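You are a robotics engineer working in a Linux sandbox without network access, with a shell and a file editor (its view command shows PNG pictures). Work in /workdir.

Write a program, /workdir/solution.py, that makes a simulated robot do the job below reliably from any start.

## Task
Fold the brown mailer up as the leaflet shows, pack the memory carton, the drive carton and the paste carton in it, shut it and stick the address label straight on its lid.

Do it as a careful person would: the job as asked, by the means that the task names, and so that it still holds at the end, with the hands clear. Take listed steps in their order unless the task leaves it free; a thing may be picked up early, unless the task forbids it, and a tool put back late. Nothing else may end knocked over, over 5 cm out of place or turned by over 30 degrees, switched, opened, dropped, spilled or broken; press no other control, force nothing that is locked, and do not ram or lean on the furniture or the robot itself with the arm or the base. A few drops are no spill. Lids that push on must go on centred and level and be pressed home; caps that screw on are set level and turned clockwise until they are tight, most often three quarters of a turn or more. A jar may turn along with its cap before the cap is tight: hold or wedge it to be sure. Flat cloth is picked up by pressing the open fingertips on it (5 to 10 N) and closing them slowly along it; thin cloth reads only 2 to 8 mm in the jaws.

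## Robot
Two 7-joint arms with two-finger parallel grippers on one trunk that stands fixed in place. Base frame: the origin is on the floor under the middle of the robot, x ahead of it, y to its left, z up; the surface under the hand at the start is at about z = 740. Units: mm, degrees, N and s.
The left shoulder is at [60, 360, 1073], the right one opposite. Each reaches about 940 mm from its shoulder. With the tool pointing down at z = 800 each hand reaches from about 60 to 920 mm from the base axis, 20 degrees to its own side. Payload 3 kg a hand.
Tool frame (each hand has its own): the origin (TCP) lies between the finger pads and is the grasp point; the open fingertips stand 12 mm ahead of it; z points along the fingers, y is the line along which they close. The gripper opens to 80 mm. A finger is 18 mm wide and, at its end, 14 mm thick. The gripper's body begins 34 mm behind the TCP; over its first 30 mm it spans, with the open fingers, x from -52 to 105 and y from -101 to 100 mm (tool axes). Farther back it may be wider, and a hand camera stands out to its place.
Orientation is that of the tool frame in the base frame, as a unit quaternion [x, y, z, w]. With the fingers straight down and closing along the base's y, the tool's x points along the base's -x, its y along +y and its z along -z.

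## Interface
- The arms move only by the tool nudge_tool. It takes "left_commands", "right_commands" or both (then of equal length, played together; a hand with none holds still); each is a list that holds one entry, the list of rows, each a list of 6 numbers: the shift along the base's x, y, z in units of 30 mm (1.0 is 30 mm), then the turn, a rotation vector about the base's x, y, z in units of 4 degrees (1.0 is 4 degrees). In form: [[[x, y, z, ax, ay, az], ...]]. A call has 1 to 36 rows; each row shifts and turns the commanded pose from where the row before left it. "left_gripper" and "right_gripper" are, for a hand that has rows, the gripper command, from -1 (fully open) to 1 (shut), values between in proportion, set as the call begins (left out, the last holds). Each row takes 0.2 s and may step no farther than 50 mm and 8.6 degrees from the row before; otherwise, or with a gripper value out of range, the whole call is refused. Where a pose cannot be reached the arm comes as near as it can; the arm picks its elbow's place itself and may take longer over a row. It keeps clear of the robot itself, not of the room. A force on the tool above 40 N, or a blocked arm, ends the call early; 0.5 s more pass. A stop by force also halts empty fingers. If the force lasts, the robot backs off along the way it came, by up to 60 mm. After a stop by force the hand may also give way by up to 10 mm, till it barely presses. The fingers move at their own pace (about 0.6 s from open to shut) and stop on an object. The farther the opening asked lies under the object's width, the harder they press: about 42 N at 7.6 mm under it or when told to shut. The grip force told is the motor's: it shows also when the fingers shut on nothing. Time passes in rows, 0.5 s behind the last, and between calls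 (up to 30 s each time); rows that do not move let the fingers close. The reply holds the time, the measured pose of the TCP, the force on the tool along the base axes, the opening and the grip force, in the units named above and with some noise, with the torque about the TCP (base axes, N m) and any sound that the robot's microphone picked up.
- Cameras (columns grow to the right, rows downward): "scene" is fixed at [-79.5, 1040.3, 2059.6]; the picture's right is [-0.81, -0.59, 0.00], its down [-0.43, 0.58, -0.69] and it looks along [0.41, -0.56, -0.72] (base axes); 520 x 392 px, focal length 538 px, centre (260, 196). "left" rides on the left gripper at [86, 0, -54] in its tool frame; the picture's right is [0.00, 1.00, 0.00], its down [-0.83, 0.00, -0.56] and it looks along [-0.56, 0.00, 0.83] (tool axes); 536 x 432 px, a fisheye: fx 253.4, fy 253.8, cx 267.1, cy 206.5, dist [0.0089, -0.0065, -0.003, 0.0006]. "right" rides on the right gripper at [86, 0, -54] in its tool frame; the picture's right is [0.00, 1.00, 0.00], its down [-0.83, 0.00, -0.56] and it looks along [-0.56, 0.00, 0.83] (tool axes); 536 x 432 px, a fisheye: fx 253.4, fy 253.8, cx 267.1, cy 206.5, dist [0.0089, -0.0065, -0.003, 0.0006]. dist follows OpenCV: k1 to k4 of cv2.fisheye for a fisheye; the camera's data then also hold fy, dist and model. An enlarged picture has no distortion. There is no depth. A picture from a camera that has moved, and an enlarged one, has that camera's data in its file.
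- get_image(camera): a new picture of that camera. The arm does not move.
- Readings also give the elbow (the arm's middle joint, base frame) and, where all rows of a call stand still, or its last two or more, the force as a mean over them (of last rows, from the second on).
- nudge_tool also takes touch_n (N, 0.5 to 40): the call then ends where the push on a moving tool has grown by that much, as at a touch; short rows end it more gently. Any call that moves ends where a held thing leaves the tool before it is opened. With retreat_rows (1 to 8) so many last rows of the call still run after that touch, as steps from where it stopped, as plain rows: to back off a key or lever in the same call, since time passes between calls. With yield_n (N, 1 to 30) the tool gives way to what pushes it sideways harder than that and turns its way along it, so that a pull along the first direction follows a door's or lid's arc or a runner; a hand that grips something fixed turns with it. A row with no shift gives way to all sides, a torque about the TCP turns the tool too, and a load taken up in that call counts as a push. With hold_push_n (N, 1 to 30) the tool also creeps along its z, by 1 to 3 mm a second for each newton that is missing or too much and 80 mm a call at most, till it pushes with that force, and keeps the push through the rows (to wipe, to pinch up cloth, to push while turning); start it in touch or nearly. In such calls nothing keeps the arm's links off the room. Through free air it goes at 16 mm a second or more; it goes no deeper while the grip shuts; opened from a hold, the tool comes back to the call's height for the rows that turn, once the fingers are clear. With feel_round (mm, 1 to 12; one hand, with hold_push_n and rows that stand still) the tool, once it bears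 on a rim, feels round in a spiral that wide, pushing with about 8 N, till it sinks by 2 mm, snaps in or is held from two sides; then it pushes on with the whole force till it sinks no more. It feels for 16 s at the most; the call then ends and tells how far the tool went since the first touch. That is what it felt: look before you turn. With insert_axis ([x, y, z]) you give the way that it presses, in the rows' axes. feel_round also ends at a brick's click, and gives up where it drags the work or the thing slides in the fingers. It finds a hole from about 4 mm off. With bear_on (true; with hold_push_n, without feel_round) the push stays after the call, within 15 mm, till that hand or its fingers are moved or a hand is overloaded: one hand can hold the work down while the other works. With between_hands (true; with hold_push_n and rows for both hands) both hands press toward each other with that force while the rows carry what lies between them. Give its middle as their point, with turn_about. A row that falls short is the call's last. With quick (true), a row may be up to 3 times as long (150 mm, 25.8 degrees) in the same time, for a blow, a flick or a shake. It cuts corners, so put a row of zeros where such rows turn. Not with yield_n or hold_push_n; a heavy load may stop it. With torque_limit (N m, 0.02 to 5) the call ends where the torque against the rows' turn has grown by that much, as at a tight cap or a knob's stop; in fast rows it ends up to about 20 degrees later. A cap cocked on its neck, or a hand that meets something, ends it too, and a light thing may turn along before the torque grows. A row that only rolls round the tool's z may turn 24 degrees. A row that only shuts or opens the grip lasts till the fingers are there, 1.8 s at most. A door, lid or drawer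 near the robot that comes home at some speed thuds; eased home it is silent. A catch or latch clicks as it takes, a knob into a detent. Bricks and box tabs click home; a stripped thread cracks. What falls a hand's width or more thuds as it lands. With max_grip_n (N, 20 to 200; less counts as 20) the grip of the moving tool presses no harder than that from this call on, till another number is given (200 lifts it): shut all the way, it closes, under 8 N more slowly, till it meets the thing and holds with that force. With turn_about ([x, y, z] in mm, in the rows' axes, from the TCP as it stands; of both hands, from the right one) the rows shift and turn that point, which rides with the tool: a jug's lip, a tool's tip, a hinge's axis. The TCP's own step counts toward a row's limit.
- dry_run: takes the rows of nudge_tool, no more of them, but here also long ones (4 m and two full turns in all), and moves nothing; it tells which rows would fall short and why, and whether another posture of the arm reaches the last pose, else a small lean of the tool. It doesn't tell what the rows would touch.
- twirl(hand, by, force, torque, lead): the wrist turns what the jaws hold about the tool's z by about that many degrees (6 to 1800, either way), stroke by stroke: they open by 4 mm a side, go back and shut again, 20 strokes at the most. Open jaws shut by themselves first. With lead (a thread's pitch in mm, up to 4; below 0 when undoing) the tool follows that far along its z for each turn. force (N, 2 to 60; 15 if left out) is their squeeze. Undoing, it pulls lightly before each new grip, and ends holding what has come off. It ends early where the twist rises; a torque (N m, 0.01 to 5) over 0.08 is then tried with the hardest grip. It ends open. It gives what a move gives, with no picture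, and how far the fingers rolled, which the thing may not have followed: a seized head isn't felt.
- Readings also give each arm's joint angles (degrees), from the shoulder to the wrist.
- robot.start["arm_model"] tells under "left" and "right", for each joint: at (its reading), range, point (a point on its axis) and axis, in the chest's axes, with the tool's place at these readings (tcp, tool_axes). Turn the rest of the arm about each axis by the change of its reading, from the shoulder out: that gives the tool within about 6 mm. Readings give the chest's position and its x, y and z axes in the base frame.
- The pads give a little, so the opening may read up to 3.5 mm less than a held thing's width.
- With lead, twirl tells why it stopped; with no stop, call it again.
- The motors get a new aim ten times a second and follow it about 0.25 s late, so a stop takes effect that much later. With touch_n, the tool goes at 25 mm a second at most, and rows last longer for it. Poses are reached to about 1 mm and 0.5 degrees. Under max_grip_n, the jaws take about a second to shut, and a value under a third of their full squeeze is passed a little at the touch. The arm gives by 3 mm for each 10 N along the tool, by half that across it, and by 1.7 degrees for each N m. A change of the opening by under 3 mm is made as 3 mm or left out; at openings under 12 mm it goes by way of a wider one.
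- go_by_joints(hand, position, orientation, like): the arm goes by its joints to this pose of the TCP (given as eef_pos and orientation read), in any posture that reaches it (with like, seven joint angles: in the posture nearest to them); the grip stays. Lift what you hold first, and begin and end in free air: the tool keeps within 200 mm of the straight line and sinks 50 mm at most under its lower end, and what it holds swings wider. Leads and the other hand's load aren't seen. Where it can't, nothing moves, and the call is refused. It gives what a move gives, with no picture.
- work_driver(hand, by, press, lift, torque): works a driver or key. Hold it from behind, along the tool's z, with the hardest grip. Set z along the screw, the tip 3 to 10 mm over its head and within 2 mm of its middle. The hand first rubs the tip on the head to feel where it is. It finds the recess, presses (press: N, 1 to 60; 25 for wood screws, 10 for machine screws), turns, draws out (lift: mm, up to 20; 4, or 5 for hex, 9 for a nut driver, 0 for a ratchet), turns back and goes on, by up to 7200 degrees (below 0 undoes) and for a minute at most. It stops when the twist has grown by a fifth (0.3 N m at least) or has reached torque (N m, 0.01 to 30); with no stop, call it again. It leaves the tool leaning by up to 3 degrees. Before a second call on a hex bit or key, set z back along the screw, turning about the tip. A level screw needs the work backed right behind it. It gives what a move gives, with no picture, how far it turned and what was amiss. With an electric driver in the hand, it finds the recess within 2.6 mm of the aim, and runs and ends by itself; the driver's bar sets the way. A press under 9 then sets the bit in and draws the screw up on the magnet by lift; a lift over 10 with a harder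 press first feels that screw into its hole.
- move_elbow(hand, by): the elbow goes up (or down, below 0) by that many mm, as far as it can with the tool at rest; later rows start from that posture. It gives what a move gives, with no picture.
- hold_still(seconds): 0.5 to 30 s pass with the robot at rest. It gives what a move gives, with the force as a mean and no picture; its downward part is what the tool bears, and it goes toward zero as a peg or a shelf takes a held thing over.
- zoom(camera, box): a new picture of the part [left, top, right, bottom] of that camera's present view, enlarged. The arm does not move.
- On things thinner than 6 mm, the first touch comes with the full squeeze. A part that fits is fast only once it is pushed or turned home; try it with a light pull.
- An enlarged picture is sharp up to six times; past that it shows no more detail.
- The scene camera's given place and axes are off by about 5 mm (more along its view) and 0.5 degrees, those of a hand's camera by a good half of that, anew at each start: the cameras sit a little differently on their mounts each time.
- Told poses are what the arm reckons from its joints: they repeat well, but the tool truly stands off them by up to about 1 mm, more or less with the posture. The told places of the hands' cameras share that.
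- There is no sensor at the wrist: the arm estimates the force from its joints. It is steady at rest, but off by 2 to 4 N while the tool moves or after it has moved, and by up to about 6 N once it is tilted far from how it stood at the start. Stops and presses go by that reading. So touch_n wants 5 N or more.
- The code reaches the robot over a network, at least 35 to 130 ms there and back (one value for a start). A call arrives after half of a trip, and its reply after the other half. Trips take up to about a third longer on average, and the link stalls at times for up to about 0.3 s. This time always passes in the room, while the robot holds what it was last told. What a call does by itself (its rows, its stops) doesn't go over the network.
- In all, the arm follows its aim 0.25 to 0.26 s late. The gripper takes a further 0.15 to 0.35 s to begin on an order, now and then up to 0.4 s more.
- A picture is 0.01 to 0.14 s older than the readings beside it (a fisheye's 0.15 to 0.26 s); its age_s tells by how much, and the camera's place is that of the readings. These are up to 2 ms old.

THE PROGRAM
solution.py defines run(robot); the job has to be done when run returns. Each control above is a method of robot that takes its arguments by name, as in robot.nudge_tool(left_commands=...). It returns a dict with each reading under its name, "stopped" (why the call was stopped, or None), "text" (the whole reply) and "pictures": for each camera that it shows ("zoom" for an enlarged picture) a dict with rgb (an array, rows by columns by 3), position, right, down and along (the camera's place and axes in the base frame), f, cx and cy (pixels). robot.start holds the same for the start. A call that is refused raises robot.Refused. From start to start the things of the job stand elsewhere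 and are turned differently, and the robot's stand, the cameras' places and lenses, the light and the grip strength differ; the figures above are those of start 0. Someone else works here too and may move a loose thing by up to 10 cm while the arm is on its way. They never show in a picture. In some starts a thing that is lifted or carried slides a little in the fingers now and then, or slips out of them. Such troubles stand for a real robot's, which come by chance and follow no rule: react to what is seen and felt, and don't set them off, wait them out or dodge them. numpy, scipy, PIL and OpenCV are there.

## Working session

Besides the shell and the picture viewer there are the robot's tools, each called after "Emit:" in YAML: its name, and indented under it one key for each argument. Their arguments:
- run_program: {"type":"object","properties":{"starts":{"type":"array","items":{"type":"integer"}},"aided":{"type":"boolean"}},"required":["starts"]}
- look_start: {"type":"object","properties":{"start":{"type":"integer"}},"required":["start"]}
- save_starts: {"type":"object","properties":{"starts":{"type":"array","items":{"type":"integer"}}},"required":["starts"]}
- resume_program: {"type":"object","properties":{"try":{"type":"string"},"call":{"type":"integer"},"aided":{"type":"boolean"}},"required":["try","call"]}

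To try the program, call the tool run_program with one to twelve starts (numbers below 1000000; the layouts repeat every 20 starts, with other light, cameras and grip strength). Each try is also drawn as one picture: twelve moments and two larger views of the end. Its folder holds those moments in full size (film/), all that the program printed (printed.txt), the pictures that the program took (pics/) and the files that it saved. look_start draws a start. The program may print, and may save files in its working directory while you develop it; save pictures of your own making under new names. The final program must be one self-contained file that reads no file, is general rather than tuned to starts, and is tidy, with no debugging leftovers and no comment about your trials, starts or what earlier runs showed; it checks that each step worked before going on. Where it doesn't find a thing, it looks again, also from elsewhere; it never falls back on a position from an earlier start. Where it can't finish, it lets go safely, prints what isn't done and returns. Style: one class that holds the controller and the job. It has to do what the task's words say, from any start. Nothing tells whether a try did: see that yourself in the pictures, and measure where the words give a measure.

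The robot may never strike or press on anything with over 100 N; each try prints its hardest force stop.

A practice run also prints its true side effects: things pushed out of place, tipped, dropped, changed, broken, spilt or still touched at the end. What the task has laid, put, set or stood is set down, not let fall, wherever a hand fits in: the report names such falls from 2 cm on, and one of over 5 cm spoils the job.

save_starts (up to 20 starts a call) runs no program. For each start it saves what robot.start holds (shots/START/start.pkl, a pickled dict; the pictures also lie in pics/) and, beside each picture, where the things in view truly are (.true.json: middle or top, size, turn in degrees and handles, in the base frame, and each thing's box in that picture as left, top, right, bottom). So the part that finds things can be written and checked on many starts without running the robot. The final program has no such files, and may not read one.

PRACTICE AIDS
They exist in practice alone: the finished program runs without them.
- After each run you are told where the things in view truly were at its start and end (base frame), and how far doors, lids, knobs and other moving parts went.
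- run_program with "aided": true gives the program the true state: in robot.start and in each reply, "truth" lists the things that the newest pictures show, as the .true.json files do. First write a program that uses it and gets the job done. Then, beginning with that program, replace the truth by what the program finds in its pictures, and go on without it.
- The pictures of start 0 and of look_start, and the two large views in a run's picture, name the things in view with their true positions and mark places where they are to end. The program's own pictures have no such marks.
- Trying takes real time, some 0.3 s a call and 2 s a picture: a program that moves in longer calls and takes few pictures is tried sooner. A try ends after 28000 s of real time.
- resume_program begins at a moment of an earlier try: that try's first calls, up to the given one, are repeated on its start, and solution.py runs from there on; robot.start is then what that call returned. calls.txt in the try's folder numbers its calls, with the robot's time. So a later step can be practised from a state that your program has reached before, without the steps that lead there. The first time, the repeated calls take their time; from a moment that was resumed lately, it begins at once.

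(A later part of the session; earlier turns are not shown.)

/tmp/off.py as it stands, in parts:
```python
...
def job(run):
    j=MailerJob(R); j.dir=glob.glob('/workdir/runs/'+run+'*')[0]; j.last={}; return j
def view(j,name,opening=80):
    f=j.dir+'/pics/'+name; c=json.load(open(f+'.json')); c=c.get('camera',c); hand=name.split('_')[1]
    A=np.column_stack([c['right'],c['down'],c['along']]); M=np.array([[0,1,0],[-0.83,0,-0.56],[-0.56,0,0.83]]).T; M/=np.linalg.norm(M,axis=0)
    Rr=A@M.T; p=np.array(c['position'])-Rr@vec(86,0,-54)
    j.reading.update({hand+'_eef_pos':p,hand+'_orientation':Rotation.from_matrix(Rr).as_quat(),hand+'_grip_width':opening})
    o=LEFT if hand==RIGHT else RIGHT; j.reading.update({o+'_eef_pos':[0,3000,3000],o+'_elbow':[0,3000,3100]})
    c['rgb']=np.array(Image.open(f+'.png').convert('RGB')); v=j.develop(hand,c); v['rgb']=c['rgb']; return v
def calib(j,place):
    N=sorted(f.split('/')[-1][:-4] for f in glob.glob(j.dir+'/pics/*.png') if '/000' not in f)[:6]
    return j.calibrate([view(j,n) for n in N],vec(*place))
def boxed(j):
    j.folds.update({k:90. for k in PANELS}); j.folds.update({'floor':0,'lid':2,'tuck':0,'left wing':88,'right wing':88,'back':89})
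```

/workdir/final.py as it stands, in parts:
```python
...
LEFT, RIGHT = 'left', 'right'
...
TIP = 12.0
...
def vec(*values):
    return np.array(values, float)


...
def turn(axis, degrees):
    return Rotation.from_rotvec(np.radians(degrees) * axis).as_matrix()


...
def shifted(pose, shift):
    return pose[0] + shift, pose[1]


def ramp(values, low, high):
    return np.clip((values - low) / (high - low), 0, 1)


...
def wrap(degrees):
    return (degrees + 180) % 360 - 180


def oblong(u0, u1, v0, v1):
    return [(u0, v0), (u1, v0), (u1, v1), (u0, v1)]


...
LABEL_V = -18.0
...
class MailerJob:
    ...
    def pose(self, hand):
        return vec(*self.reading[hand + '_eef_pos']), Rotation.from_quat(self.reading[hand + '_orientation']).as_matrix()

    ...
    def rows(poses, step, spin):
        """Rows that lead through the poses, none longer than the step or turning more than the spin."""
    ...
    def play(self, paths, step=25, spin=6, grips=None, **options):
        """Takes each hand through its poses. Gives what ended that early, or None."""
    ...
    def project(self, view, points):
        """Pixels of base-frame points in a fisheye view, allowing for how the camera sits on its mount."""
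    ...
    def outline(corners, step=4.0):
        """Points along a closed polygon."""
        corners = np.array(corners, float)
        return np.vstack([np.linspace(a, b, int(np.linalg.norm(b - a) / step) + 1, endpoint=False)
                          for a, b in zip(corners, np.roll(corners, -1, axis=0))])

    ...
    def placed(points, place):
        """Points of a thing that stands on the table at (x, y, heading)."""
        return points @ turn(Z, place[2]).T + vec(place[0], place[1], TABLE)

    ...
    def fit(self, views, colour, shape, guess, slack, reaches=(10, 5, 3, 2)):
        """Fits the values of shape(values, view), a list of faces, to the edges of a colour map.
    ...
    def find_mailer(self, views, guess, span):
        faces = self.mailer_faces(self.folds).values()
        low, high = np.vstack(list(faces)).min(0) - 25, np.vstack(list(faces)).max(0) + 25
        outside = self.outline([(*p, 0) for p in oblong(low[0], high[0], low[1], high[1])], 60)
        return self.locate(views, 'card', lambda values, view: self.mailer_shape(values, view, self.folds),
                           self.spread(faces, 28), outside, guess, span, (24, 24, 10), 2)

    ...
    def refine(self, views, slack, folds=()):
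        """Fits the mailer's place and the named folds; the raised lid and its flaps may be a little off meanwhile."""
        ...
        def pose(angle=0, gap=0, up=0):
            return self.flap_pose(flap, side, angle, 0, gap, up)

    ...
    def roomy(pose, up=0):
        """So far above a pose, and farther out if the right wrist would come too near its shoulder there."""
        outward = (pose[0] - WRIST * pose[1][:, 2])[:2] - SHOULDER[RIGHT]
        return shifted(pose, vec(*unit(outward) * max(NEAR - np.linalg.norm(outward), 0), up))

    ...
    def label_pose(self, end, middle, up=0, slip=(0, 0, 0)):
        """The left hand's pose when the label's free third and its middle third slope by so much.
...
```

```bash
cd /workdir; cat > /tmp/lab.py <<'P'
exec(open('/tmp/off.py').read())
import re
def last(run,start,end):
    j=job(run); calib(j,start)
    N=sorted(f.split('/')[-1][:-4] for f in glob.glob(j.dir+'/pics/*.png'))
    boxed(j); j.folds.update(lid=91,tuck=88); j.place=vec(*end)
    V=[view(j,n) for n in N[-2:]]; j.refine(V,6); j.refine(V,4,['lid','tuck'])
    return j,V
P
python3 - <<'P'
exec(open('/tmp/lab.py').read())
from PIL import ImageDraw
T=[]
for run,s,e in (('099_start417',(495,-38,12),(497,-11,5)),('099_start420',(460,103,4),(497,9,6))):
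    j,V=last(run,s,e)
    face = j.outline([(*p, 70.7) for p in oblong(-42.5, 42.5, -30, 30)], 3)
    g=(*j.placed(vec(0, LABEL_V, 0), j.place)[:2], j.place[2])
    val,agree,_=j.fit(V,'light',lambda values, view: [j.placed(face, values)],g,(8,8,8))
    print(run,j.place,val,agree,[j.fit([v],'light',lambda values, view: [j.placed(face, values)],g,(8,8,8))[1] for v in V])
    for v in V:
        px=j.project(v,j.placed(face,val)); c=px.mean(0).astype(int); box=(c[0]-60,c[1]-50,c[0]+60,c[1]+50)
        a=Image.fromarray(v['rgb']).crop(box).resize((240,200),Image.LANCZOS); b=Image.fromarray((v['light']*255).astype(np.uint8)).convert('RGB').crop(box).resize((240,200),Image.LANCZOS)
        d=ImageDraw.Draw(b)
        for p in px: d.point(tuple((p+.5-box[:2])*2),fill=(255,0,0))
        T.append(np.vstack([a,b]))
Image.fromarray(np.hstack(T)).save('/tmp/o.png')
P
```

```text
099_start417 [495.40728421 -10.40283171   4.71302032] [496.9355836  -33.75691878   4.75938158] 0.33 [np.float64(0.12121212121212122), np.float64(0.52)]
099_start420 [495.11509797   8.44172054   5.69210494] [497.98699991 -11.46702749   5.51174012] 0.7386934673366834 [np.float64(0.96), np.float64(0.84)]
```

View /tmp/o.png

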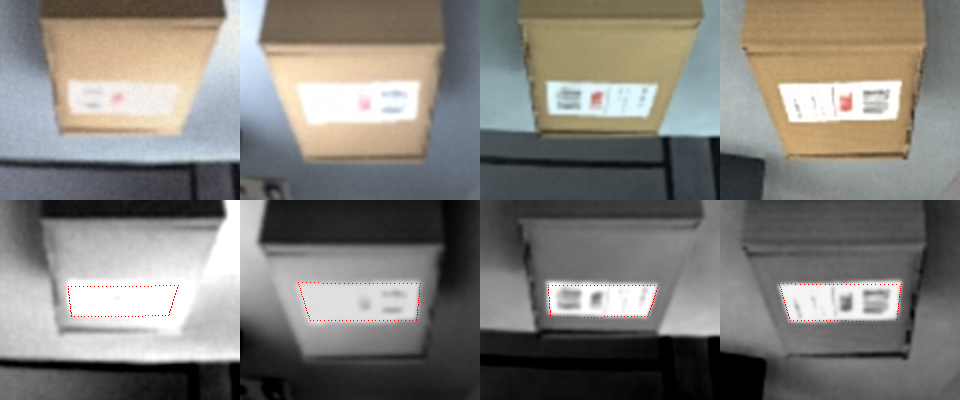

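```bash
cd /workdir; cat > /tmp/lab2.py <<'P'
exec(open('/tmp/lab.py').read())
from multiprocessing import Pool
def one(run):
    j=job(run)
    if 'Not done: shut' in open(j.dir+'/printed.txt').read() or 'Not done: pack' in open(j.dir+'/printed.txt').read() or 'Not done: make' in open(j.dir+'/printed.txt').read(): return run
    N=sorted(f.split('/')[-1][:-4] for f in glob.glob(j.dir+'/pics/*.png') if '/000' not in f)
    V=[view(j,n) for n in N[:2]]; p,_=j.find_mailer(V,(500,50,0),(260,330,175)); calib(j,p)
    boxed(j); j.folds.update(lid=91,tuck=88); V=[view(j,n) for n in N[-2:]]
    j.place=j.find_mailer(V,(490,0,5),(60,100,12))[0]; j.refine(V,6); j.refine(V,4,['lid','tuck'])
    face = j.outline([(*p, 70.7) for p in oblong(-42.5, 42.5, -30, 30)], 3)
    g=(*j.placed(vec(0, LABEL_V, 0), j.place)[:2], j.place[2]); out=[run]
    k=[i for i,n in enumerate(N) if 'right' in n and 'right' in N[i-1] and 'right' in N[i-2]][-1]
    W=view(j,N[k]); W['seen']=W['round']
    for v in V+[W]:
        r,gr,b=v['logs'].transpose(2,0,1); v['pale']=1-ramp(r-b,0.06,0.42); v['mix']=(v['pale']+v['light'])/2
    for c in ('light','pale','mix'):
        val,agree,_=j.fit(V,c,lambda values, view: [j.placed(face, values)],g,(8,8,8)); out.append(f'{c} {agree:.2f} {wrap(val[2]-j.place[2]):4.1f}')
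    position,rotation=j.label_pose(55,53,25); face=j.outline([(x, 0, z) for z, x in oblong(-7, 78, -30, 30)], 3)
    def shape(values, view):
        hanging = face @ (turn(Y, values[2]) @ turn(X, values[3])).T + (values[0], 0, values[1] + TIP)
        return [hanging @ rotation.T + position]
    for c in ('light','pale','mix'):
        val,agree,_=max((j.fit([W], c, shape, (0, 0, skew, 0), (6, 6, 10, 6)) for skew in (0, -12, 12)), key=lambda fit: fit[1]); out.append(f'{agree:.2f} '+','.join(f'{x:.0f}' for x in val[:3]))
    return ' | '.join(out)
if __name__=='__main__':
    for l in Pool(6).map(one,sorted(d.split('/')[-1] for a in sys.argv[1:] for d in glob.glob('/workdir/runs/'+a+'*'))): print(l[4:])
P
nproc; OMP_NUM_THREADS=1 timeout 500 python3 /tmp/lab2.py 097 099
```

```text
2
start304 | light 0.82  1.1 | pale 0.82  1.5 | mix 0.83  1.6 | 0.65 2,-2,-0 | 0.29 0,-2,1 | 0.65 2,-1,-1
start307 | light 0.78  0.4 | pale 0.76  0.9 | mix 0.76  0.8 | 0.65 -1,-3,-1 | 0.29 -2,-4,-1 | 0.68 -1,-3,-1
start310 | light 0.73 -0.2 | pale 0.79  0.1 | mix 0.77  0.6 | 0.71 -1,-1,-0 | 0.27 -2,-2,0 | 0.65 -0,-1,-1
start311 | light 0.81 -0.6 | pale 0.80 -0.1 | mix 0.84 -0.2 | 0.64 -1,-1,-1 | 0.32 -1,-1,-1 | 0.66 -1,-1,-1
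start312 | light 0.81  0.1 | pale 0.81  0.3 | mix 0.81  0.4 | 0.62 -0,-1,-1 | 0.30 -1,-1,-0 | 0.65 -0,-1,-1
start315 | light 0.79  0.6 | pale 0.76  0.2 | mix 0.76  0.3 | 0.70 -1,-2,-1 | 0.29 -2,-2,-0 | 0.74 -0,-2,-1
start318 | light 0.84 -0.4 | pale 0.81 -0.1 | mix 0.82 -0.0 | 0.63 -1,-1,-1 | 0.29 -2,-1,0 | 0.64 -2,-1,0
start319 | light 0.68  0.6 | pale 0.74 -0.6 | mix 0.73 -0.6 | 0.57 3,0,-0 | 0.28 2,-0,-0 | 0.60 3,1,-1
start320
start325 | light 0.75 -0.3 | pale 0.76 -0.4 | mix 0.69 -0.2 | 0.65 -1,-2,-1 | 0.27 -1,-2,-1 | 0.71 -0,-2,-1
start401 | light 0.76  3.3 | pale 0.78  2.8 | mix 0.77  2.9 | 0.64 -0,-2,-1 | 0.29 -1,-2,-0 | 0.61 -0,-2,-0
start402 | light 0.80  0.8 | pale 0.81 -0.4 | mix 0.81  0.5 | 0.65 -1,-1,-0 | 0.31 -1,-1,-1 | 0.66 -1,-1,-1
start403 | light 0.74 -0.7 | pale 0.74 -0.4 | mix 0.70 -0.5 | 0.80 2,-1,-1 | 0.32 0,-1,0 | 0.74 2,-1,-1
start406 | light 0.77  1.1 | pale 0.81  1.7 | mix 0.78  2.0 | 0.73 1,-1,-1 | 0.31 0,-1,-0 | 0.67 2,-1,-1
start408 | light 0.83  0.9 | pale 0.80  1.3 | mix 0.83  1.6 | 0.77 -1,-3,1 | 0.29 -2,-3,1 | 0.70 -0,-3,0
start409
start413 | light 0.81  0.3 | pale 0.83 -0.6 | mix 0.82 -0.5 | 0.60 1,-1,-1 | 0.31 -0,-2,-0 | 0.61 1,-2,-0
start414 | light 0.64  0.6 | pale 0.64  1.7 | mix 0.61  1.6 | 0.60 -1,-1,-1 | 0.31 -2,-2,-1 | 0.55 -1,-2,-1
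start416 | light 0.76  1.9 | pale 0.77  2.1 | mix 0.82  2.1 | 0.61 0,-3,-1 | 0.29 -0,-3,-0 | 0.67 1,-2,-1
start417 | light 0.32  0.0 | pale 0.66  0.1 | mix 0.45 -0.3 | 0.57 0,0,0 | 0.32 -1,1,0 | 0.29 -1,-0,0
start420 | light 0.74 -0.2 | pale 0.72  0.2 | mix 0.72  0.2 | 0.69 -2,-1,-1 | 0.29 -2,-2,-1 | 0.67 -0,-1,-3
start425
```

```bash
cd /workdir; cat final.py > solution.py; cat >> solution.py <<'P'


def run(robot):
    j = MailerJob(robot); np.set_printoptions(precision=1, suppress=True)
    def show(t):
        print(t, j.pose(RIGHT)[0], np.round(j.reading['right_joint angles']), [l[:260] for l in j.reading['text'].split('\n') if 'short' in l or 'stopped' in l])
    show('start')
    def dry(poses, step=25):
        r = robot.dry_run(right_commands=[j.rows([j.aim[RIGHT], *poses], step, 6)]); print('DRY', r['text'][:330].replace('\n', ' '))
    a = j.aim[RIGHT]
    dry([shifted(a, 28 * Z)], 45)
    dry([shifted(a, 20 * Z), j.roomy(a, 30)])
    dry([shifted(a, 10 * Z), j.roomy(a, 30)])
    j.play({RIGHT: [shifted(a, 28 * Z)]}, 45); show('lift')
    j.play({RIGHT: [j.roomy(a, 30)]}); show('roomy')
    j.play({RIGHT: [shifted(j.aim[RIGHT], 60 * Z)]}); show('up')
P
```

```text
(no output)
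```

Emit:
resume_program:
  try: "099_start425"
  call: 31
  aided: true

```text
start 425: the program ran to its end; ended at 63 s after 6 calls; force stops 0; side effects: order memory is still touched; picture: runs/100_start425/film.png
truly, at the start (base frame, mm): brown mailer middle [457.0, 1.0, 741.0], turned -67.0 degrees; memory carton middle [296.0, -202.0, 748.0], turned -76.0 degrees; brown mailer inside top [461.0, 2.0, 743.0], turned -67.0 degrees; drive carton middle [434.0, -275.0, 748.0], turned 169.0 degrees; paste carton middle [679.0, -125.0, 748.0], turned -44.0 degrees; address label middle [501.0, 359.0, 815.0], turned -75.0 degrees; brown mailer right inner wall middle [538.0, -189.0, 741.0], turned to 0.0 degrees (shut 90.0, open 0.0); brown mailer right wall top middle [524.0, -156.0, 741.0], turned to 0.0 degrees (shut 90.0, open 0.0); brown mailer left lid wing middle [578.0, 174.0, 741.0], turned to 0.0 degrees (shut 90.0, open 0.0); brown mailer tuck flap middle [701.0, 104.0, 741.0], turned to -0.0 degrees (shut 90.0, open 0.0); leaflet middle [859.0, 74.0, 873.0], turned -96.0 degrees; brown mailer lid middle [622.0, 71.0, 741.0], turned to -0.0 degrees (shut 90.0, open 0.0); brown mailer right outer wall middle [509.0, -121.0, 741.0], turned to -0.0 degrees (shut 90.0, open 0.0); brown mailer right back ear middle [586.0, -75.0, 741.0], turned to 0.0 degrees (shut 90.0, open 0.0); brown mailer left back ear middle [492.0, 146.0, 741.0], turned to 0.0 degrees (shut 90.0, open 0.0); label feeder middle [541.0, 369.0, 777.0], turned -75.0 degrees
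truly, at the end (base frame, mm): brown mailer middle [457.0, 1.0, 741.0], turned -67.0 degrees; memory carton middle [365.0, -162.0, 838.0], turned -75.0 degrees; brown mailer inside top [461.0, 2.0, 743.0], turned -67.0 degrees; drive carton middle [434.0, -275.0, 748.0], turned 169.0 degrees; paste carton middle [679.0, -125.0, 748.0], turned -44.0 degrees; address label middle [501.0, 359.0, 815.0], turned -75.0 degrees; brown mailer right front ear middle [422.0, -145.0, 741.0], turned to -0.0 degrees (shut 90.0, open 0.0); brown mailer front wall middle [374.0, -35.0, 741.0], turned to 0.0 degrees (shut 90.0, open 0.0); brown mailer right outer wall middle [509.0, -121.0, 741.0], turned to -0.0 degrees (shut 90.0, open 0.0); brown mailer right wall top middle [524.0, -156.0, 741.0], turned to 0.0 degrees (shut 90.0, open 0.0); brown mailer right inner wall middle [538.0, -189.0, 741.0], turned to 0.0 degrees (shut 90.0, open 0.0); brown mailer right back ear middle [586.0, -75.0, 741.0], turned to 0.0 degrees (shut 90.0, open 0.0); brown mailer left front ear middle [328.0, 76.0, 741.0], turned to -0.0 degrees (shut 90.0, open 0.0); label feeder middle [541.0, 369.0, 777.0], turned -75.0 degrees; brown mailer back wall middle [540.0, 36.0, 741.0], turned to -0.0 degrees (shut 90.0, open 0.0); brown mailer left outer wall middle [405.0, 123.0, 741.0], turned to -0.0 degrees (shut 90.0, open 0.0)
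truly, parts that move: brown mailer right inner wall turns from 90 (shut) to 0 (open) degrees: 0 at the start, 0 to 0 on the way, 0 at the end; brown mailer right wall top turns from 90 (shut) to 0 (open) degrees: 0 at the start, 0 to 0 on the way, 0 at the end; brown mailer left lid wing turns from 90 (shut) to 0 (open) degrees: 0 at the start, 0 to 0 on the way, 0 at the end; brown mailer tuck flap turns from 90 (shut) to 0 (open) degrees: -0 at the start, -0 to -0 on the way, -0 at the end; brown mailer lid turns from 90 (shut) to 0 (open) degrees: -0 at the start, -0 to -0 on the way, -0 at the end; brown mailer right outer wall turns from 90 (shut) to 0 (open) degrees: -0 at the start, -0 to -0 on the way, -0 at the end; brown mailer right back ear turns from 90 (shut) to 0 (open) degrees: 0 at the start, 0 to 0 on the way, 0 at the end; brown mailer left back ear turns from 90 (shut) to 0 (open) degrees: 0 at the start, 0 to 0 on the way, 0 at the end
start [ 295.1 -202.7  760.5] [ 28.  19. -14. 163. -78. -10. -12.] []
DRY every row is in reach
DRY every row is in reach
DRY every row is in reach
lift [ 295.2 -202.5  788.3] [-15.  10.  29. 171. -53.   0. -37.] []
roomy [ 364.8 -161.7  790.3] [-21.  18.  40. 159. -44.  10. -43.] []
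up [ 364.7 -162.   850.1] [-71.  13.  94. 163. -26.  19. -57.] []
```

```bash
cd /workdir; cat src/build.sh; wc -l src/*.py; cat src/d_job.py
```

```text
#!/bin/bash
# build.sh            -> final program in /workdir/final.py
# build.sh dev 'code' -> solution.py with the logging overlay
cd /workdir/src; cat a_head.py b_see.py c_plan.py d_job.py > ../final.py
if [ "$1" = dev ]; then (cat ../final.py overlay.py; echo "$2") > ../solution.py; fi
python -m pyflakes ../final.py 2>/dev/null; wc -l ../final.py
   330 src/a_head.py
    13 src/all.py
   322 src/b_see.py
   107 src/c_plan.py
   906 src/d_job.py
    11 src/hh.py
   143 src/kin.py
    44 src/mock.py
   165 src/overlay.py
    12 src/replay.py
    43 src/search.py
    23 src/t1.py
    15 src/t2.py
    17 src/t3.py
     9 src/t4.py
    21 src/t5.py
    22 src/t6.py
    28 src/t7.py
    16 src/t8.py
    15 src/walls.py
    19 src/worlds.py
    19 src/x1.py
  2300 total

    # ---- Poses on the mailer ----

    def tcp(self, point, rotation):
        return self.placed(vec(*point), self.place), turn(Z, self.place[2]) @ rotation

    def tip(self, point, rotation):
        return self.tcp(vec(*point) - TIP * rotation[:, 2], rotation)

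    def along(self, direction):
        return turn(Z, self.place[2]) @ direction

    def local(self, point):
        return (point - vec(*self.place[:2], TABLE)) @ turn(Z, self.place[2])

    def pin_pose(self, u, v, lean, height):
        return self.tip((u, v, 2 * HALF + polar(lean, 9)[1] + height), downward(np.sign(v) * 90, lean))

    def flap_pose(self, flap, side, angle, under=0, gap=0, up=0):
        """The shut fingertips at the free edge of a flap that stands at an angle, or so far under that edge."""
        (u, v), outward, length, camera, lean, aside = FLAPS[flap]
        narrow = outward == camera
        edge = polar(angle, length, -HALF) - polar(max(angle, 90 if narrow else 105), under)
        u, v = vec(u, v + (aside if under else 0)) + polar(outward, edge[0] + gap + (8 if narrow else 12.5))
        return self.tip((u, side * v, HALF + edge[1] + up), downward(side * camera, np.interp(angle, (50, 100), (0, lean))))

    def flap_axis(self, flap, side, angle):
        """From the free edge of a flap toward its crease."""
        flat, up = polar(angle)
        return -self.along(vec(*polar(side * FLAPS[flap][1], flat), up))

    def front_pose(self, side, angle, radius=57):
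        out, up = polar(angle, radius)
        return self.tcp((-56.5 - out, side * 65, HALF + up), turn(Y, angle - 90) @ downward(side * 90, 15))

    def ear_pose(self, side, angle, height=40):
        """One finger of the half-open hand behind a front ear."""
        out, back = polar(angle, 38, -HALF)
        return self.tip((back - 84.5 + np.interp(angle, (75, 105), (-18, 0)), side * (104 + out), height),
                        turn(Y, np.interp(angle, (0, 50), (9, 0))) @ downward(side * 90, np.interp(angle, (-20, 75), (-10, 12))))

    def wing_grip(self, back, wing, bend=0, radius=47):
        """The jaws on the right wing, by which the back wall is first raised."""
        lid = rising(back + bend)
        flat, up = polar(wing)
        out = -flat * Y + up * rising(back + bend + 90)
        return self.tcp(vec(56.5, -87.5, HALF) + 68 * rising(back) + 66 * lid + radius * out, frame(-out, -lid))

    def corner_pose(self, side, back, lid, away=0, slant=36, v=74, radius=93):
        """The jaws on a side edge of the lid."""
        up = rising(back + lid)
        c, s = polar(slant)
        fingers = -(c * side * Y + s * up)
        return self.tip(vec(56.5, side * v, HALF) + 68 * rising(back) + radius * up - away * fingers, frame(fingers, s * side * Y - c * up))

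    def inner_grip(self, side, outer, inner, radius=52):
        """The jaws on an inner wall, given its slope and that of its outer wall."""
        v, z = vec(98, HALF) + polar(outer, 68.3) + polar(outer + (inner - outer) / 4, 6.8) + polar(inner, radius)
        return self.tcp((-6, side * v, z), turn(X, side * (inner - 90)) @ downward(180, 8))

    def straddle_pose(self, side, opening, v, z, lean):
        """The jaws over a side wall, with the edge of the outer pad at (v, z)."""
        rotation = turn(X, -side * lean) @ downward(180, np.interp(v, (150, 215), (8, 0)))
        v, z = vec(v, z) + polar(90 - lean, TIP, opening / 2)
        return self.tcp((-6, side * v, z), rotation)

    def wing_pose(self, side, angle, radius=38, gap=0):
        """The shut fingers lie behind a wing of the upright lid."""
        rotation = frame(vec(0, *polar(15, -1)) * (1, side, 1), -Z)
        normal, out = vec(*polar(side * angle), 0), vec(*polar(side * (angle + 90)), 0)
        gap += HALF + 9 * abs(rotation[:, 0] @ normal) + 14 * abs(rotation[:, 1] @ normal)
        return self.tip(LID_HINGE + (0, side * 87, 66) + radius * out + gap * normal, rotation)

    def tuck_grip(self, tuck, away=0, lid=0):
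        """The right jaws on the side edge of the tuck flap."""
        position, rotation = self.corner_pose(-1, 90, 0, away, 15, 68, 151)
        offset, bend = position - self.placed(LID_HINGE + LID_LENGTH * Z, self.place), turn(self.along(-Y), lid + tuck)
        return self.placed(LID_HINGE + LID_LENGTH * rising(90 + lid), self.place) + bend @ offset, bend @ rotation @ turn(Z, 180)

    def fork_pose(self, lid, opening, reach=62, gap=0):
        """The right jaws astride the ridge of lid and tuck; the rear fingertip lies on the lid, so far from the ridge."""
        rotation = turn(Y, np.interp(lid, (0, 63, 70, 80), (52, -11, -9, 0))) @ downward(-90)
        point = LID_HINGE - 14 * Y + (LID_LENGTH - reach) * rising(90 + lid) + (HALF + gap) * rising(lid)
        return self.tip(point + opening / 2 * rotation[:, 1], rotation)

    # ---- Holding the mailer ----

    def planar(self, hand):
        position, rotation = self.pose(hand)
        return vec(*(position + TIP * rotation[:, 2])[:2], bearing(rotation[:, 1]))

    def hold(self, hand, by):
        self.holder, self.held_by, self.anchor = hand, by, (self.planar(hand), self.place)

    def follow(self):
        """The mailer goes where the hand that holds it goes."""
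        (then, place), now = self.anchor, self.planar(self.holder)
        change = wrap(now[2] - then[2])
        self.place = vec(*(now[:2] + polar(change, *(place - then)[:2])), wrap(place[2] + change))

    def hover(self, hand, pose, height, grip, folds=()):
        """Hops to pose() and looks at the mailer from there, again and again if it has been moved."""
        if self.postures[hand] == FROM_ABOVE and self.reading[hand + '_joint angles'][1] < 35:
            self.rest(hand)
        for _ in range(4):
            self.hop(hand, pose(), height, grip)
            if self.look(hand, folds=folds) < 12:
                return
            if self.held_by == 'pin':
                break
        raise RuntimeError('the mailer has moved')

    def away(self, hand, height=180):
        """Takes a hand to its side of the mailer, from where it sees all of it; to see the lid, it leans."""
        heading = np.clip(self.place[2], -30, 30)
        lean, grip = (20, 80) if self.folds['left wing'] > 60 else (0, None)
        position = self.placed(vec(60 if self.folds['back'] < 25 else -25, SIDE[hand] * 255, height), (*self.place[:2], heading))
        self.hop(hand, (position, downward(heading + SIDE[hand] * 90, lean)), height - 70, grip)

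    def bear(self, hand):
        """Sets the push of a pinning hand to 25 N."""
        self.shift(hand, (self.force(hand) - 25 * Z) * (0.4, 0.4, 0.36), 3)

    def pin(self, hand, u, v, lean, level=0):
        """Holds the mailer down with both fingertips."""
        self.move(hand, [self.pin_pose(u, v, lean, level + 4)], 30)
        self.move(hand, [self.pin_pose(u, v, lean, level - 9)], 4)
        self.bear(hand)
        self.hold(hand, 'pin')

    def put_pin(self, hand, u, v, lean):
        self.hover(hand, lambda: self.pin_pose(u, v, lean, 100), 100, 80)
        self.pin(hand, u, v, lean)

    def renew_hold(self):
        """A force stop makes both hands give way."""
        if self.held_by == 'pin' and self.force(self.holder)[2] < 15:
            self.aim[self.holder] = self.pose(self.holder)
            self.bear(self.holder)
            self.bear(self.holder)
        if self.held_by == 'lid' and self.force(self.holder)[2] < 7:
            self.press_down(self.holder, 16)

    def release(self, away=70):
        hand = self.holder
        if self.held_by == 'pin':
            self.follow()
            self.move(hand, [(self.pose(hand)[0] + away * Z, self.aim[hand][1])], 35)
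        else:
            self.grip(hand, 44)
            self.shift(hand, -away * self.aim[hand][1][:, 2])
        self.holder = self.held_by = None

    def clamp(self, hand, what, thickest=7):
        self.grip(hand, 0)
        if not 1.2 < self.opening(hand) < thickest:
            raise RuntimeError(f'the {what} is not in the jaws')

    # ---- Folding ----

    def loosen(self, hand, flap, side, force):
        """Pushes on the edge of a flat flap and lifts it, so that it stays open by a finger's width."""
        def pose(angle=0, gap=0, up=0):
            return self.flap_pose(flap, side, angle, 0, gap, up)

        self.move(hand, [pose(0, -14, 6)], 30)
        self.move(hand, [pose(0, -14)], 3)
        level = self.pose(hand)[0][2] - pose(up=2 * HALF)[0][2]
        self.move(hand, [pose(0, -14, 6), pose(0, 6, 6)], 10)
        for _ in range(4):
            self.renew_hold()
            low, pushing = pose(0, 6, level + 0.65), 0
            if not self.play({hand: [shifted(low, 2 * Z), low, low]}, 8):
                error = self.pose(hand)[0][2] - low[0][2]
                if abs(error) > 0.8:
                    self.shift(hand, -error / 2 * Z)
                self.push(hand, self.flap_axis(flap, side, 0), force, [low] * 7)
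                self.follow()
            if not self.reading['stopped']:
                pushing = self.push(hand, self.flap_axis(flap, side, 20), force,
                                    [pose(angle) for angle in (0, 1.5, 4, 7, 10, 14, 18, 22, 26, 30, 34, 38, 42, 42, 42)])
                self.follow()
            height = self.local(self.pose(hand)[0])[2] - 8
            clear = self.pose(hand)[0] - 7 * self.flap_axis(flap, side, 0) + 3 * Z, self.aim[hand][1]
            self.move(hand, [clear, pose(0, 0, 0.8 * height + 4), pose(0, 7, 0.4 * height + 4)])
            self.aim[hand] = self.pose(hand)[0], self.aim[hand][1]
            self.follow()
            if pushing > 3.5:
                return level
        raise RuntimeError(f'the {flap} does not come up')

    def bend(self, hand, flap, side, level, top, dwell, press=0):
        """Gets under a loosened flap and bends it far enough over for it to spring back to where it should stand."""
        def pose(angle, under=11, gap=0, up=0):
            return self.flap_pose(flap, side, angle, under, gap, up)

        low = pose(0, 0.01, 5, level + 2.5)
        self.move(hand, [low], 20)
        self.push(hand, self.flap_axis(flap, side, 0), 8, [low] * 8)
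        self.push(hand, self.flap_axis(flap, side, 10), 8, [pose(angle, 10) for angle in (9, 12, 16, 21, 27, 33, 39, 45, 51, 57)])
        if self.reading['stopped']:
            raise RuntimeError(self.reading['stopped'])
        self.follow()
        self.move(hand, [pose(angle) for angle in (*range(70, top, 8), top)], 13)
        for _ in range(3 if press else 0):
            self.push(hand, self.flap_axis(flap, side, 60), press, [self.aim[hand]] * 16)
            if not self.reading['stopped']:
                break
            self.renew_hold()
        self.wait(dwell)
        self.move(hand, [pose(angle) for angle in np.linspace(top, top / 2, 4)[1:]] + [pose(top / 2, 1, 12, 15)], 28)
        self.follow()

    def lift_flap(self, flap, side, force, top, dwell):
        hand, name = HAND[side], f'{HAND[side]} {flap}'
        self.renew_hold()
        self.hover(hand, lambda: self.flap_pose(flap, side, 0, 0, -14, 100), 100, 0, [name])
        level = self.loosen(hand, flap, side, force) if self.folds[name] < 10 else 0
        self.bend(hand, flap, side, level, top, dwell)
        self.folds[name] = 0.56 * top

    def check_fold(self, hand, name, least):
        self.away(hand)
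        self.look(hand, folds=[name])
        if self.folds[name] < least:
            raise RuntimeError(f'the {name} is not folded')

    def front_is_near(self):
        """Whether the front wall lies too near the right shoulder for that arm."""
        return np.linalg.norm(self.placed(-125 * X, self.place)[:2] - SHOULDER[RIGHT]) < 340

    def raise_front(self):
        if self.folds['front'] > 70:
            return
        facing = 1 if abs(self.place[2]) < 90 else -1
        cramped = self.gaps(self.zone([oblong(40, 140, 0, facing * 172)]), self.feeder_rim(), self.place).min() < 12
        worker, holder = (LEFT, RIGHT) if cramped or self.front_is_near() or self.place[2] < -20 else (RIGHT, LEFT)
        side = SIDE[worker] * facing
        for _ in range(3):
            self.play({holder: self.winding(holder, self.pin_pose(60, -side * 38, 20, 90)),
                       worker: self.winding(worker, self.flap_pose('front', side, 0, 0, -14, 100))}, 48, 8.5, {holder: 80, worker: 0})
            if self.look(LEFT, RIGHT) < 12:
                break
        self.pin(holder, 60, -side * 38, 20)
        if self.look(worker) > 12:
            raise RuntimeError('the mailer has moved')
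        level = self.loosen(worker, 'front', side, 10) if self.folds['front'] < 10 else 0
        self.release(10)
        self.pin(holder, 120, -side * 42, 18)
        self.bend(worker, 'front', side, level, 134, 3, 26)
        self.folds['front'] = 86
        self.release(100)
        self.away(holder)
        self.check_fold(worker, 'front', 70)

    def take_front(self, side):
        hand = HAND[side]
        if self.holder == hand:
            return
        if self.holder:
            self.release()
        self.away(HAND[-side])
        self.hover(hand, lambda: self.front_pose(side, 86, 125), 110, 44)
        self.move(hand, [self.front_pose(side, 86)])
        self.clamp(hand, 'front wall')
        self.folds['front'] = 86
        self.hold(hand, 'front')

    def slide(self, route):
        """The hand that holds the mailer slides it through the places."""
        position, rotation = self.aim[self.holder]
        poses = [(self.placed(self.local(position), place) + Z, turn(Z, place[2] - self.place[2]) @ rotation) for place in route]
        self.move(self.holder, poses[:-1] + [shifted(poses[-1], -Z)], 12, 4)
        self.follow()

    def carry_blank(self):
        self.take_front(1 if self.front_is_near() else -1)
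        self.slide(self.work_place)

    def fold_front_ear(self, side):
        hand, name = HAND[side], f'{HAND[side]} front ear'
        self.take_front(-side)
        self.hover(hand, lambda: self.ear_pose(side, -45, 100), 100, 50)
        self.move(hand, [self.ear_pose(side, -45)], 30)
        self.move(hand, [self.ear_pose(side, angle) for angle in range(-22, 125, 12)], 20)
< truncated lines 316-652 >
...']
        self.move(RIGHT, [self.tuck_grip(tuck, 70, lid)], 30, grip=40)
        self.move(RIGHT, [self.tuck_grip(tuck, 0, lid)], 20)
        self.clamp(RIGHT, 'tuck flap')
        if lid > 12:
            self.move(RIGHT, [self.tuck_grip(tuck, 0, angle) for angle in np.linspace(lid, -lid / 2, 12)], 12)
            self.wait(3)
        self.move(RIGHT, [self.tuck_grip(tuck)], 8)
        self.push(RIGHT, -Z, 12, [self.tuck_grip(angle) for angle in (*[tuck] * 4, *range(round(tuck), 86, 5), *[86] * 12)])
        self.clamp(RIGHT, 'tuck flap')
        self.move(RIGHT, [self.tuck_grip(angle) for angle in (78, 70, 62, 54)])
        self.folds.update(lid=4, tuck=52)
        self.grip(RIGHT, 30)
        self.move(RIGHT, [self.tuck_grip(54, 110)], 30)

    def tuck_in(self):
        """Takes lid and tuck flap between the open fingers and swings them down, the flap drawn in past the front wall."""
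        self.rest(RIGHT, CAMERA_UP)
        self.pin_box()
        self.crease_tuck()
        self.rest(RIGHT, HIGH_ELBOW)
        self.hop(RIGHT, self.fork_pose(4, 64, 0, 15), 270, 64)
        self.move(RIGHT, [self.fork_pose(4, 64, 10, 8), self.fork_pose(4, 64, 30, 3), self.fork_pose(4, 64, 62, -2)], 5)
        self.release(20)
        self.move(LEFT, [self.side_view()], 40, grip=80)
        self.folds.update(lid=6, tuck=105)
        self.look(LEFT, folds=['lid', 'tuck'])
        if self.folds['tuck'] < 84:
            raise RuntimeError('the tuck flap is not bent far enough')
        self.move(RIGHT, [self.fork_pose(4, 64)], 4)
        self.move(RIGHT, [self.fork_pose(angle, 64) for angle in np.linspace(4, 40, 6)], 10, 4)
        self.move(RIGHT, [self.fork_pose(42, 54)] * 3, grip=54)
        self.move(RIGHT, [self.fork_pose(angle, 54) for angle in np.linspace(42, 64, 5)], 8, 4)
        self.move(RIGHT, [self.fork_pose(angle, 60) for angle in (65, 67, 69, 71)], grip=60)
        self.move(RIGHT, [self.fork_pose(72, 70), self.fork_pose(73, 80), self.fork_pose(74, 80)], grip=80)
        self.move(RIGHT, [self.fork_pose(angle, 80) for angle in (80, 85, 88)], 4)
        self.move(RIGHT, [shifted(self.aim[RIGHT], 40 * Z), shifted(self.aim[RIGHT], 150 * Z)])
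        self.folds.update(lid=80, tuck=98)
        self.away(LEFT, 220)
        self.look(LEFT, folds=['lid', 'tuck'])
        if not self.is_tucked():
            raise RuntimeError('the tuck flap is not in the box')

    def is_tucked(self):
        return self.folds['lid'] > 62 and self.folds['tuck'] > 75

    def shut_lid(self):
        if not self.is_tucked():
            self.tuck_in()
        self.hop(RIGHT, self.tcp((-32, 0, 130), downward(-90)), 110, 0)
        self.move(RIGHT, [self.tcp((-32, 0, 88), downward(-90))], 8)
        self.press_down(RIGHT, 18, 15)
        home = self.local(self.pose(RIGHT)[0])[2] < 84
        self.move(RIGHT, [shifted(self.pose(RIGHT), 80 * Z)])
        self.folds.update(lid=91, tuck=88)
        if not (home and self.lid_is_shut()):
            raise RuntimeError('the lid is not shut')

    def lid_is_shut(self):
        for hand in SIDE:
            self.away(hand, 220)
        self.look(LEFT, RIGHT, folds=['lid', 'tuck'])
        return self.is_tucked() and self.folds['lid'] > 86

    # ---- Label ----

    @staticmethod
    def slanted(heading, tip, pitch):
        """The jaws open up and down and point along the heading, down by the pitch."""
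        rotation = turn(Z, heading) @ frame(rising(-pitch), Y)
        return tip - TIP * rotation[:, 2], rotation

    def take_label(self):
        """The lower finger lifts the label's free end before the jaws shut, which would else push it along the feeder."""
        def find(views, guess, span):
            return self.find_label(views, guess, (span, span, 60 if span < 200 else 175))

        def pose(forward, up):
            return self.slanted(self.label[2], self.placed(vec(forward - 42.5, 0, LABEL_HEIGHT + up), self.label), 40)

        self.rest(LEFT, HIGH_ELBOW)
        for _ in range(4):
            before = self.label
            self.hop(LEFT, (self.placed(vec(0, 0, LABEL_HEIGHT + 110), before), downward(before[2] + 180)), 170, 80)
            self.label = self.seek(LEFT, find, before)
            if self.distance(before, self.label) < 15:
                break
        path = [pose(*point) for point in ((-30, 130), (-28, 70), (-25, -2), (16.5, -2), (34, 70), (20, 140))]
        (start, rotation), end = path[-1], self.label_pose(LABEL_PITCH, LABEL_PITCH, 110)
        onward = [(start + share * (end[0] - start), turn(Z, share * wrap(self.place[2] - self.label[2])) @ rotation)
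                  for share in (0.2, 0.4, 0.6, 0.8)]
        self.swing(LEFT, path[0], self.posture_for(LEFT, [*path, *onward, end, self.label_pose(0, 0)]))
        self.move(LEFT, [pose(-25, -2)], grip=28)
        self.move(LEFT, [pose(16.5, -2)], 10)
        self.move(LEFT, [pose(16.5, 11)], 3)
        self.grip(LEFT, 0, 5)
        self.move(LEFT, [pose(20, 25), pose(28, 50), pose(34, 70)], 6)
        self.move(LEFT, path[-1:])
        self.carried = 'label'

    def label_pose(self, end, middle, up=0, slip=(0, 0, 0)):
        """The left hand's pose when the label's free third and its middle third slope by so much.

        The slip tells how the label sits in the jaws: shifted to the camera's side, farther out, and turned.
        """
        u, z = vec(42.5, 70.4 + up) + polar(180 - end, 28.3) + polar(180 - middle, 28.3) + polar(180 - LABEL_PITCH, 21.5)
        position, rotation = self.slanted(self.place[2], self.placed(vec(u, LABEL_V, z), self.place), LABEL_PITCH)
        turned = rotation @ turn(Y, -slip[2])
        return position + TIP * rotation[:, 2] - turned @ (slip[0], 0, slip[1] + TIP), turned

    def label_slip(self):
        """Measures with the right camera how the label sits in the left jaws."""
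        position, rotation = self.pose(LEFT)
        face = self.outline([(x, 0, z) for z, x in oblong(-7, 78, -30, 30)], 3)

        def shape(values, view):
            hanging = face @ (turn(Y, values[2]) @ turn(X, values[3])).T + (values[0], 0, values[1] + TIP)
            return [hanging @ rotation.T + position]

        view = self.picture(RIGHT)
        view['seen'] = view['round']
        values, agree, _ = max((self.fit([view], 'light', shape, (0, 0, skew, 0), (6, 6, 10, 6)) for skew in (0, -12, 12)), key=lambda fit: fit[1])
        if agree < 0.4:
            self.carried = None
            raise RuntimeError('the label is not in the jaws')
        return values[:3]

    def dab_pose(self, u, up, lean):
        rotation = downward(-20 if lean else 0, lean)
        return self.tip(vec(u, LABEL_V, 70.2 + up) - (9 if lean else 0) * rotation[:, 0], rotation)

    def stick_label(self):
        """Lays the label's free end on the lid, holds it there while the jaws let go, and presses it all down."""
        if not self.carried:
            self.take_label()
        self.rest(RIGHT, HIGH_ELBOW)
        self.move(LEFT, [self.label_pose(LABEL_PITCH, LABEL_PITCH, 110)], 30)
        self.move(RIGHT, [self.tcp((100, -260, 220), downward(-45, 20))], 45, 8.5, 80)
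        self.look(RIGHT)
        self.move(LEFT, [self.label_pose(LABEL_PITCH + 5, LABEL_PITCH + 3, 25)], 20)
        self.move(RIGHT, [self.tcp((165, -200, 190), downward(-30, 20)), self.tcp((165, -60, 190), downward(-15, 20))], 40, 8.5)
        self.look(RIGHT)
        slip = self.label_slip()
        self.move(LEFT, [self.label_pose(LABEL_PITCH + 5, LABEL_PITCH + 3, up, slip) for up in (15, 0)]
                  + [self.label_pose(LABEL_PITCH * (1 - share), LABEL_PITCH * (1 - share / 1.5), 0, slip) for share in np.linspace(0, 1, 6)], 5)
        self.move(LEFT, [self.label_pose(0, 8, 0, slip), self.label_pose(0, 0, 0, slip)], 3)
        self.move(RIGHT, [self.dab_pose(70, 45, 50), self.dab_pose(30, 14, 50), self.dab_pose(8, 3, 50)], 15, grip=0)
        self.press_down(RIGHT, 12, 7)
        self.carried = None
        upper = self.aim[LEFT][1][:, 1] * np.sign(self.aim[LEFT][1][2, 1])
        self.move(LEFT, [shifted(self.aim[LEFT], upper * rise) for rise in (3, 7, 7)], grip=14)
        self.shift(LEFT, self.along(-21 * X), 2)
        self.shift(LEFT, self.along(vec(-30, 0, 10)), 6)
        self.shift(LEFT, self.along(vec(0, 200, 60)), 40)
        self.move(RIGHT, [shifted(self.pose(RIGHT), 30 * Z), self.dab_pose(30, 40, 0)], spin=8)
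        for u in (30, 1, -28):
            self.move(RIGHT, [self.dab_pose(u, 20, 0), self.dab_pose(u, u / 40, 0)], 8)
            self.press_down(RIGHT, 10, 6)
            self.aim[RIGHT] = self.pose(RIGHT)
            self.shift(RIGHT, 20 * Z)
        self.shift(RIGHT, 110 * Z)

    def check_label(self):
        face = self.outline([(*p, 70.7) for p in oblong(-42.5, 42.5, -30, 30)], 3)
        if not self.lid_is_shut():
            self.shut_lid()
        values, agree, _ = self.fit([self.picture(hand) for hand in SIDE], 'light', lambda values, view: [self.placed(face, values)],
                                    (*self.placed(vec(0, LABEL_V, 0), self.place)[:2], self.place[2]), (8, 8, 8))
        if agree < 0.6 or abs(wrap(values[2] - self.place[2])) > 5:
            raise RuntimeError('the label is not seen straight on the lid')

    # ---- The job ----

    def view_from(self, centre, x, y, z, camera, lean=0):
        """Views from both hands, which stand on either side of a point."""
        self.play({hand: self.winding(hand, (vec(centre[0] + x, centre[1] + side * y, z), downward(side * camera, lean)))
                   for side, hand in HAND.items()}, 48, 8.5, dict.fromkeys(SIDE, 80))
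        return [self.picture(hand) for hand in SIDE]

    def survey(self):
        """Finds the blank, the cartons, the label and the free part of the table."""
        for x, z in ((480, 1080), (620, 1080), (380, 1050)):
            views = self.view_from((0, 0), x, 200, z, 180, -15)
            place, score = self.find_mailer(views, (500, 50, 0), (260, 330, 175))
            if score > 0.5:
                views += self.view_from(place, 50, 170, 990, 90) + self.view_from(place, 130, 150, 960, 45)
                self.place, agree = self.calibrate(views, place)
                if agree > 0.55:
                    break
        else:
            raise RuntimeError('the mailer is not found')
        self.label, score = self.find_label(views[0::2], (620, self.place[1] + 300, 0), (280, 300, 60))
        if score < 0.5:
            self.label = self.seek(LEFT, lambda views, guess, span: self.find_label(views, guess, (span, span, 175)), self.label)
        self.rest(LEFT)
        for name in CARTONS:
            place, score = self.find_carton(views[1::2], name, (540, self.place[1] - 230, 0), 330)
            self.cartons[name] = place if score > 0.5 else \
                self.seek(RIGHT, lambda views, guess, span: self.find_carton(views, name, guess, span), place)
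        self.map_table(views)

    def let_go(self, for_good=True):
        """Puts down a carton, opens the jaws and takes the hands up and aside. Between tries, lid and label stay held."""
        if self.carried in CARTONS and self.opening(RIGHT) > 10:
            self.aim[RIGHT] = self.pose(RIGHT)
            self.round_lid(shifted(self.carton_pose(self.carried, self.cartons[self.carried]), 30 * Z), 100)
            self.set_down(self.carton_pose(self.carried, self.cartons[self.carried]))
        if for_good or self.carried in CARTONS:
            self.carried = None
        if for_good or self.held_by != 'lid' or not 1.2 < self.opening(self.holder) < 7:
            self.holder = self.held_by = None
        free = [hand for hand in SIDE if hand != self.holder and not (hand == LEFT and self.carried)]
        for hand in free:
            self.aim[hand] = self.pose(hand)
            self.play({hand: [self.aim[hand]] * 3}, grips={hand: min(self.opening(hand) + 26, 80)}, max_grip_n=200)
            self.play({hand: [shifted(self.pose(hand), -80 * self.aim[hand][1][:, 2])]})
        for hand in free:
            self.rest(hand)
        return free

    def recover(self, folds):
        free = self.let_go(for_good=False)
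        if self.place is not None:
            for hand in free:
                self.away(hand, 230)
            self.look(*free, folds=folds)

    def attempt(self, what, step, *arguments, folds=(), tries=5):
        """Does a step; when it fails, steps back, looks at the folds that it concerns and tries again."""
        for count in range(1, tries + 1):
            try:
                if count > 1:
                    self.recover(folds)
                return step(*arguments)
            except (RuntimeError, ValueError, IndexError) as error:
                if count == tries:
                    raise RuntimeError(f'{what}: {error}') from None
                print(f'Trying again to {what}: {error}')

    def make_room(self):
        route, parks = self.plan()
        for name, place in parks.items():
            self.rest(RIGHT)
            self.attempt(f'move the {name} carton aside', self.park, name, place)
        self.work_place = route
        self.rest(RIGHT)

    def steps(self):
        yield 'find the things', self.survey, (), ()
        yield 'make room', self.make_room, (), ()
        yield 'raise the front wall', self.raise_front, (), ['front']
        yield 'slide the blank to where there is room', self.carry_blank, (), ['front']
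        for side, name in HAND.items():
            yield f'fold the {name} front ear', self.fold_front_ear, (side,), [f'{name} front ear']
        for side, name in HAND.items():
            yield f'fold the {name} back ear', self.fold_back_ear, (side,), [f'{name} back ear']
        yield 'raise the back wall', self.raise_back, (), ['back', 'right wing']
        for side, name in HAND.items():
            yield f'fold the {name} wall', self.fold_wall, (side,), ()
        for name in CARTONS:
            yield f'pack the {name} carton', self.pack, (name,), ()
        yield 'slide the box within reach of both arms', self.carry_box, (), ()
        for side, name in HAND.items():
            yield f'fold the {name} wing', self.fold_wing, (side,), [f'{name} wing']
        yield 'shut the lid', self.shut_lid, (), ['lid', 'tuck']
        yield 'stick the label on', self.stick_label, (), ()
        yield 'check the label', self.check_label, (), ()

    def work(self):
        steps = list(self.steps())
        for index, (what, step, arguments, folds) in enumerate(steps):
            try:
                self.attempt(what, step, *arguments, folds=folds)
            except RuntimeError as error:
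                print(f'Gave up: {error}. Not done: ' + '; '.join(entry[0] for entry in steps[index:]) + '.')
                try:
                    self.let_go()
                except RuntimeError as error:
                    print(f'The hands could not be cleared: {error}')
                return
        print('The mailer is folded, packed, shut and labelled.')


def run(robot):
    MailerJob(robot).work()
```

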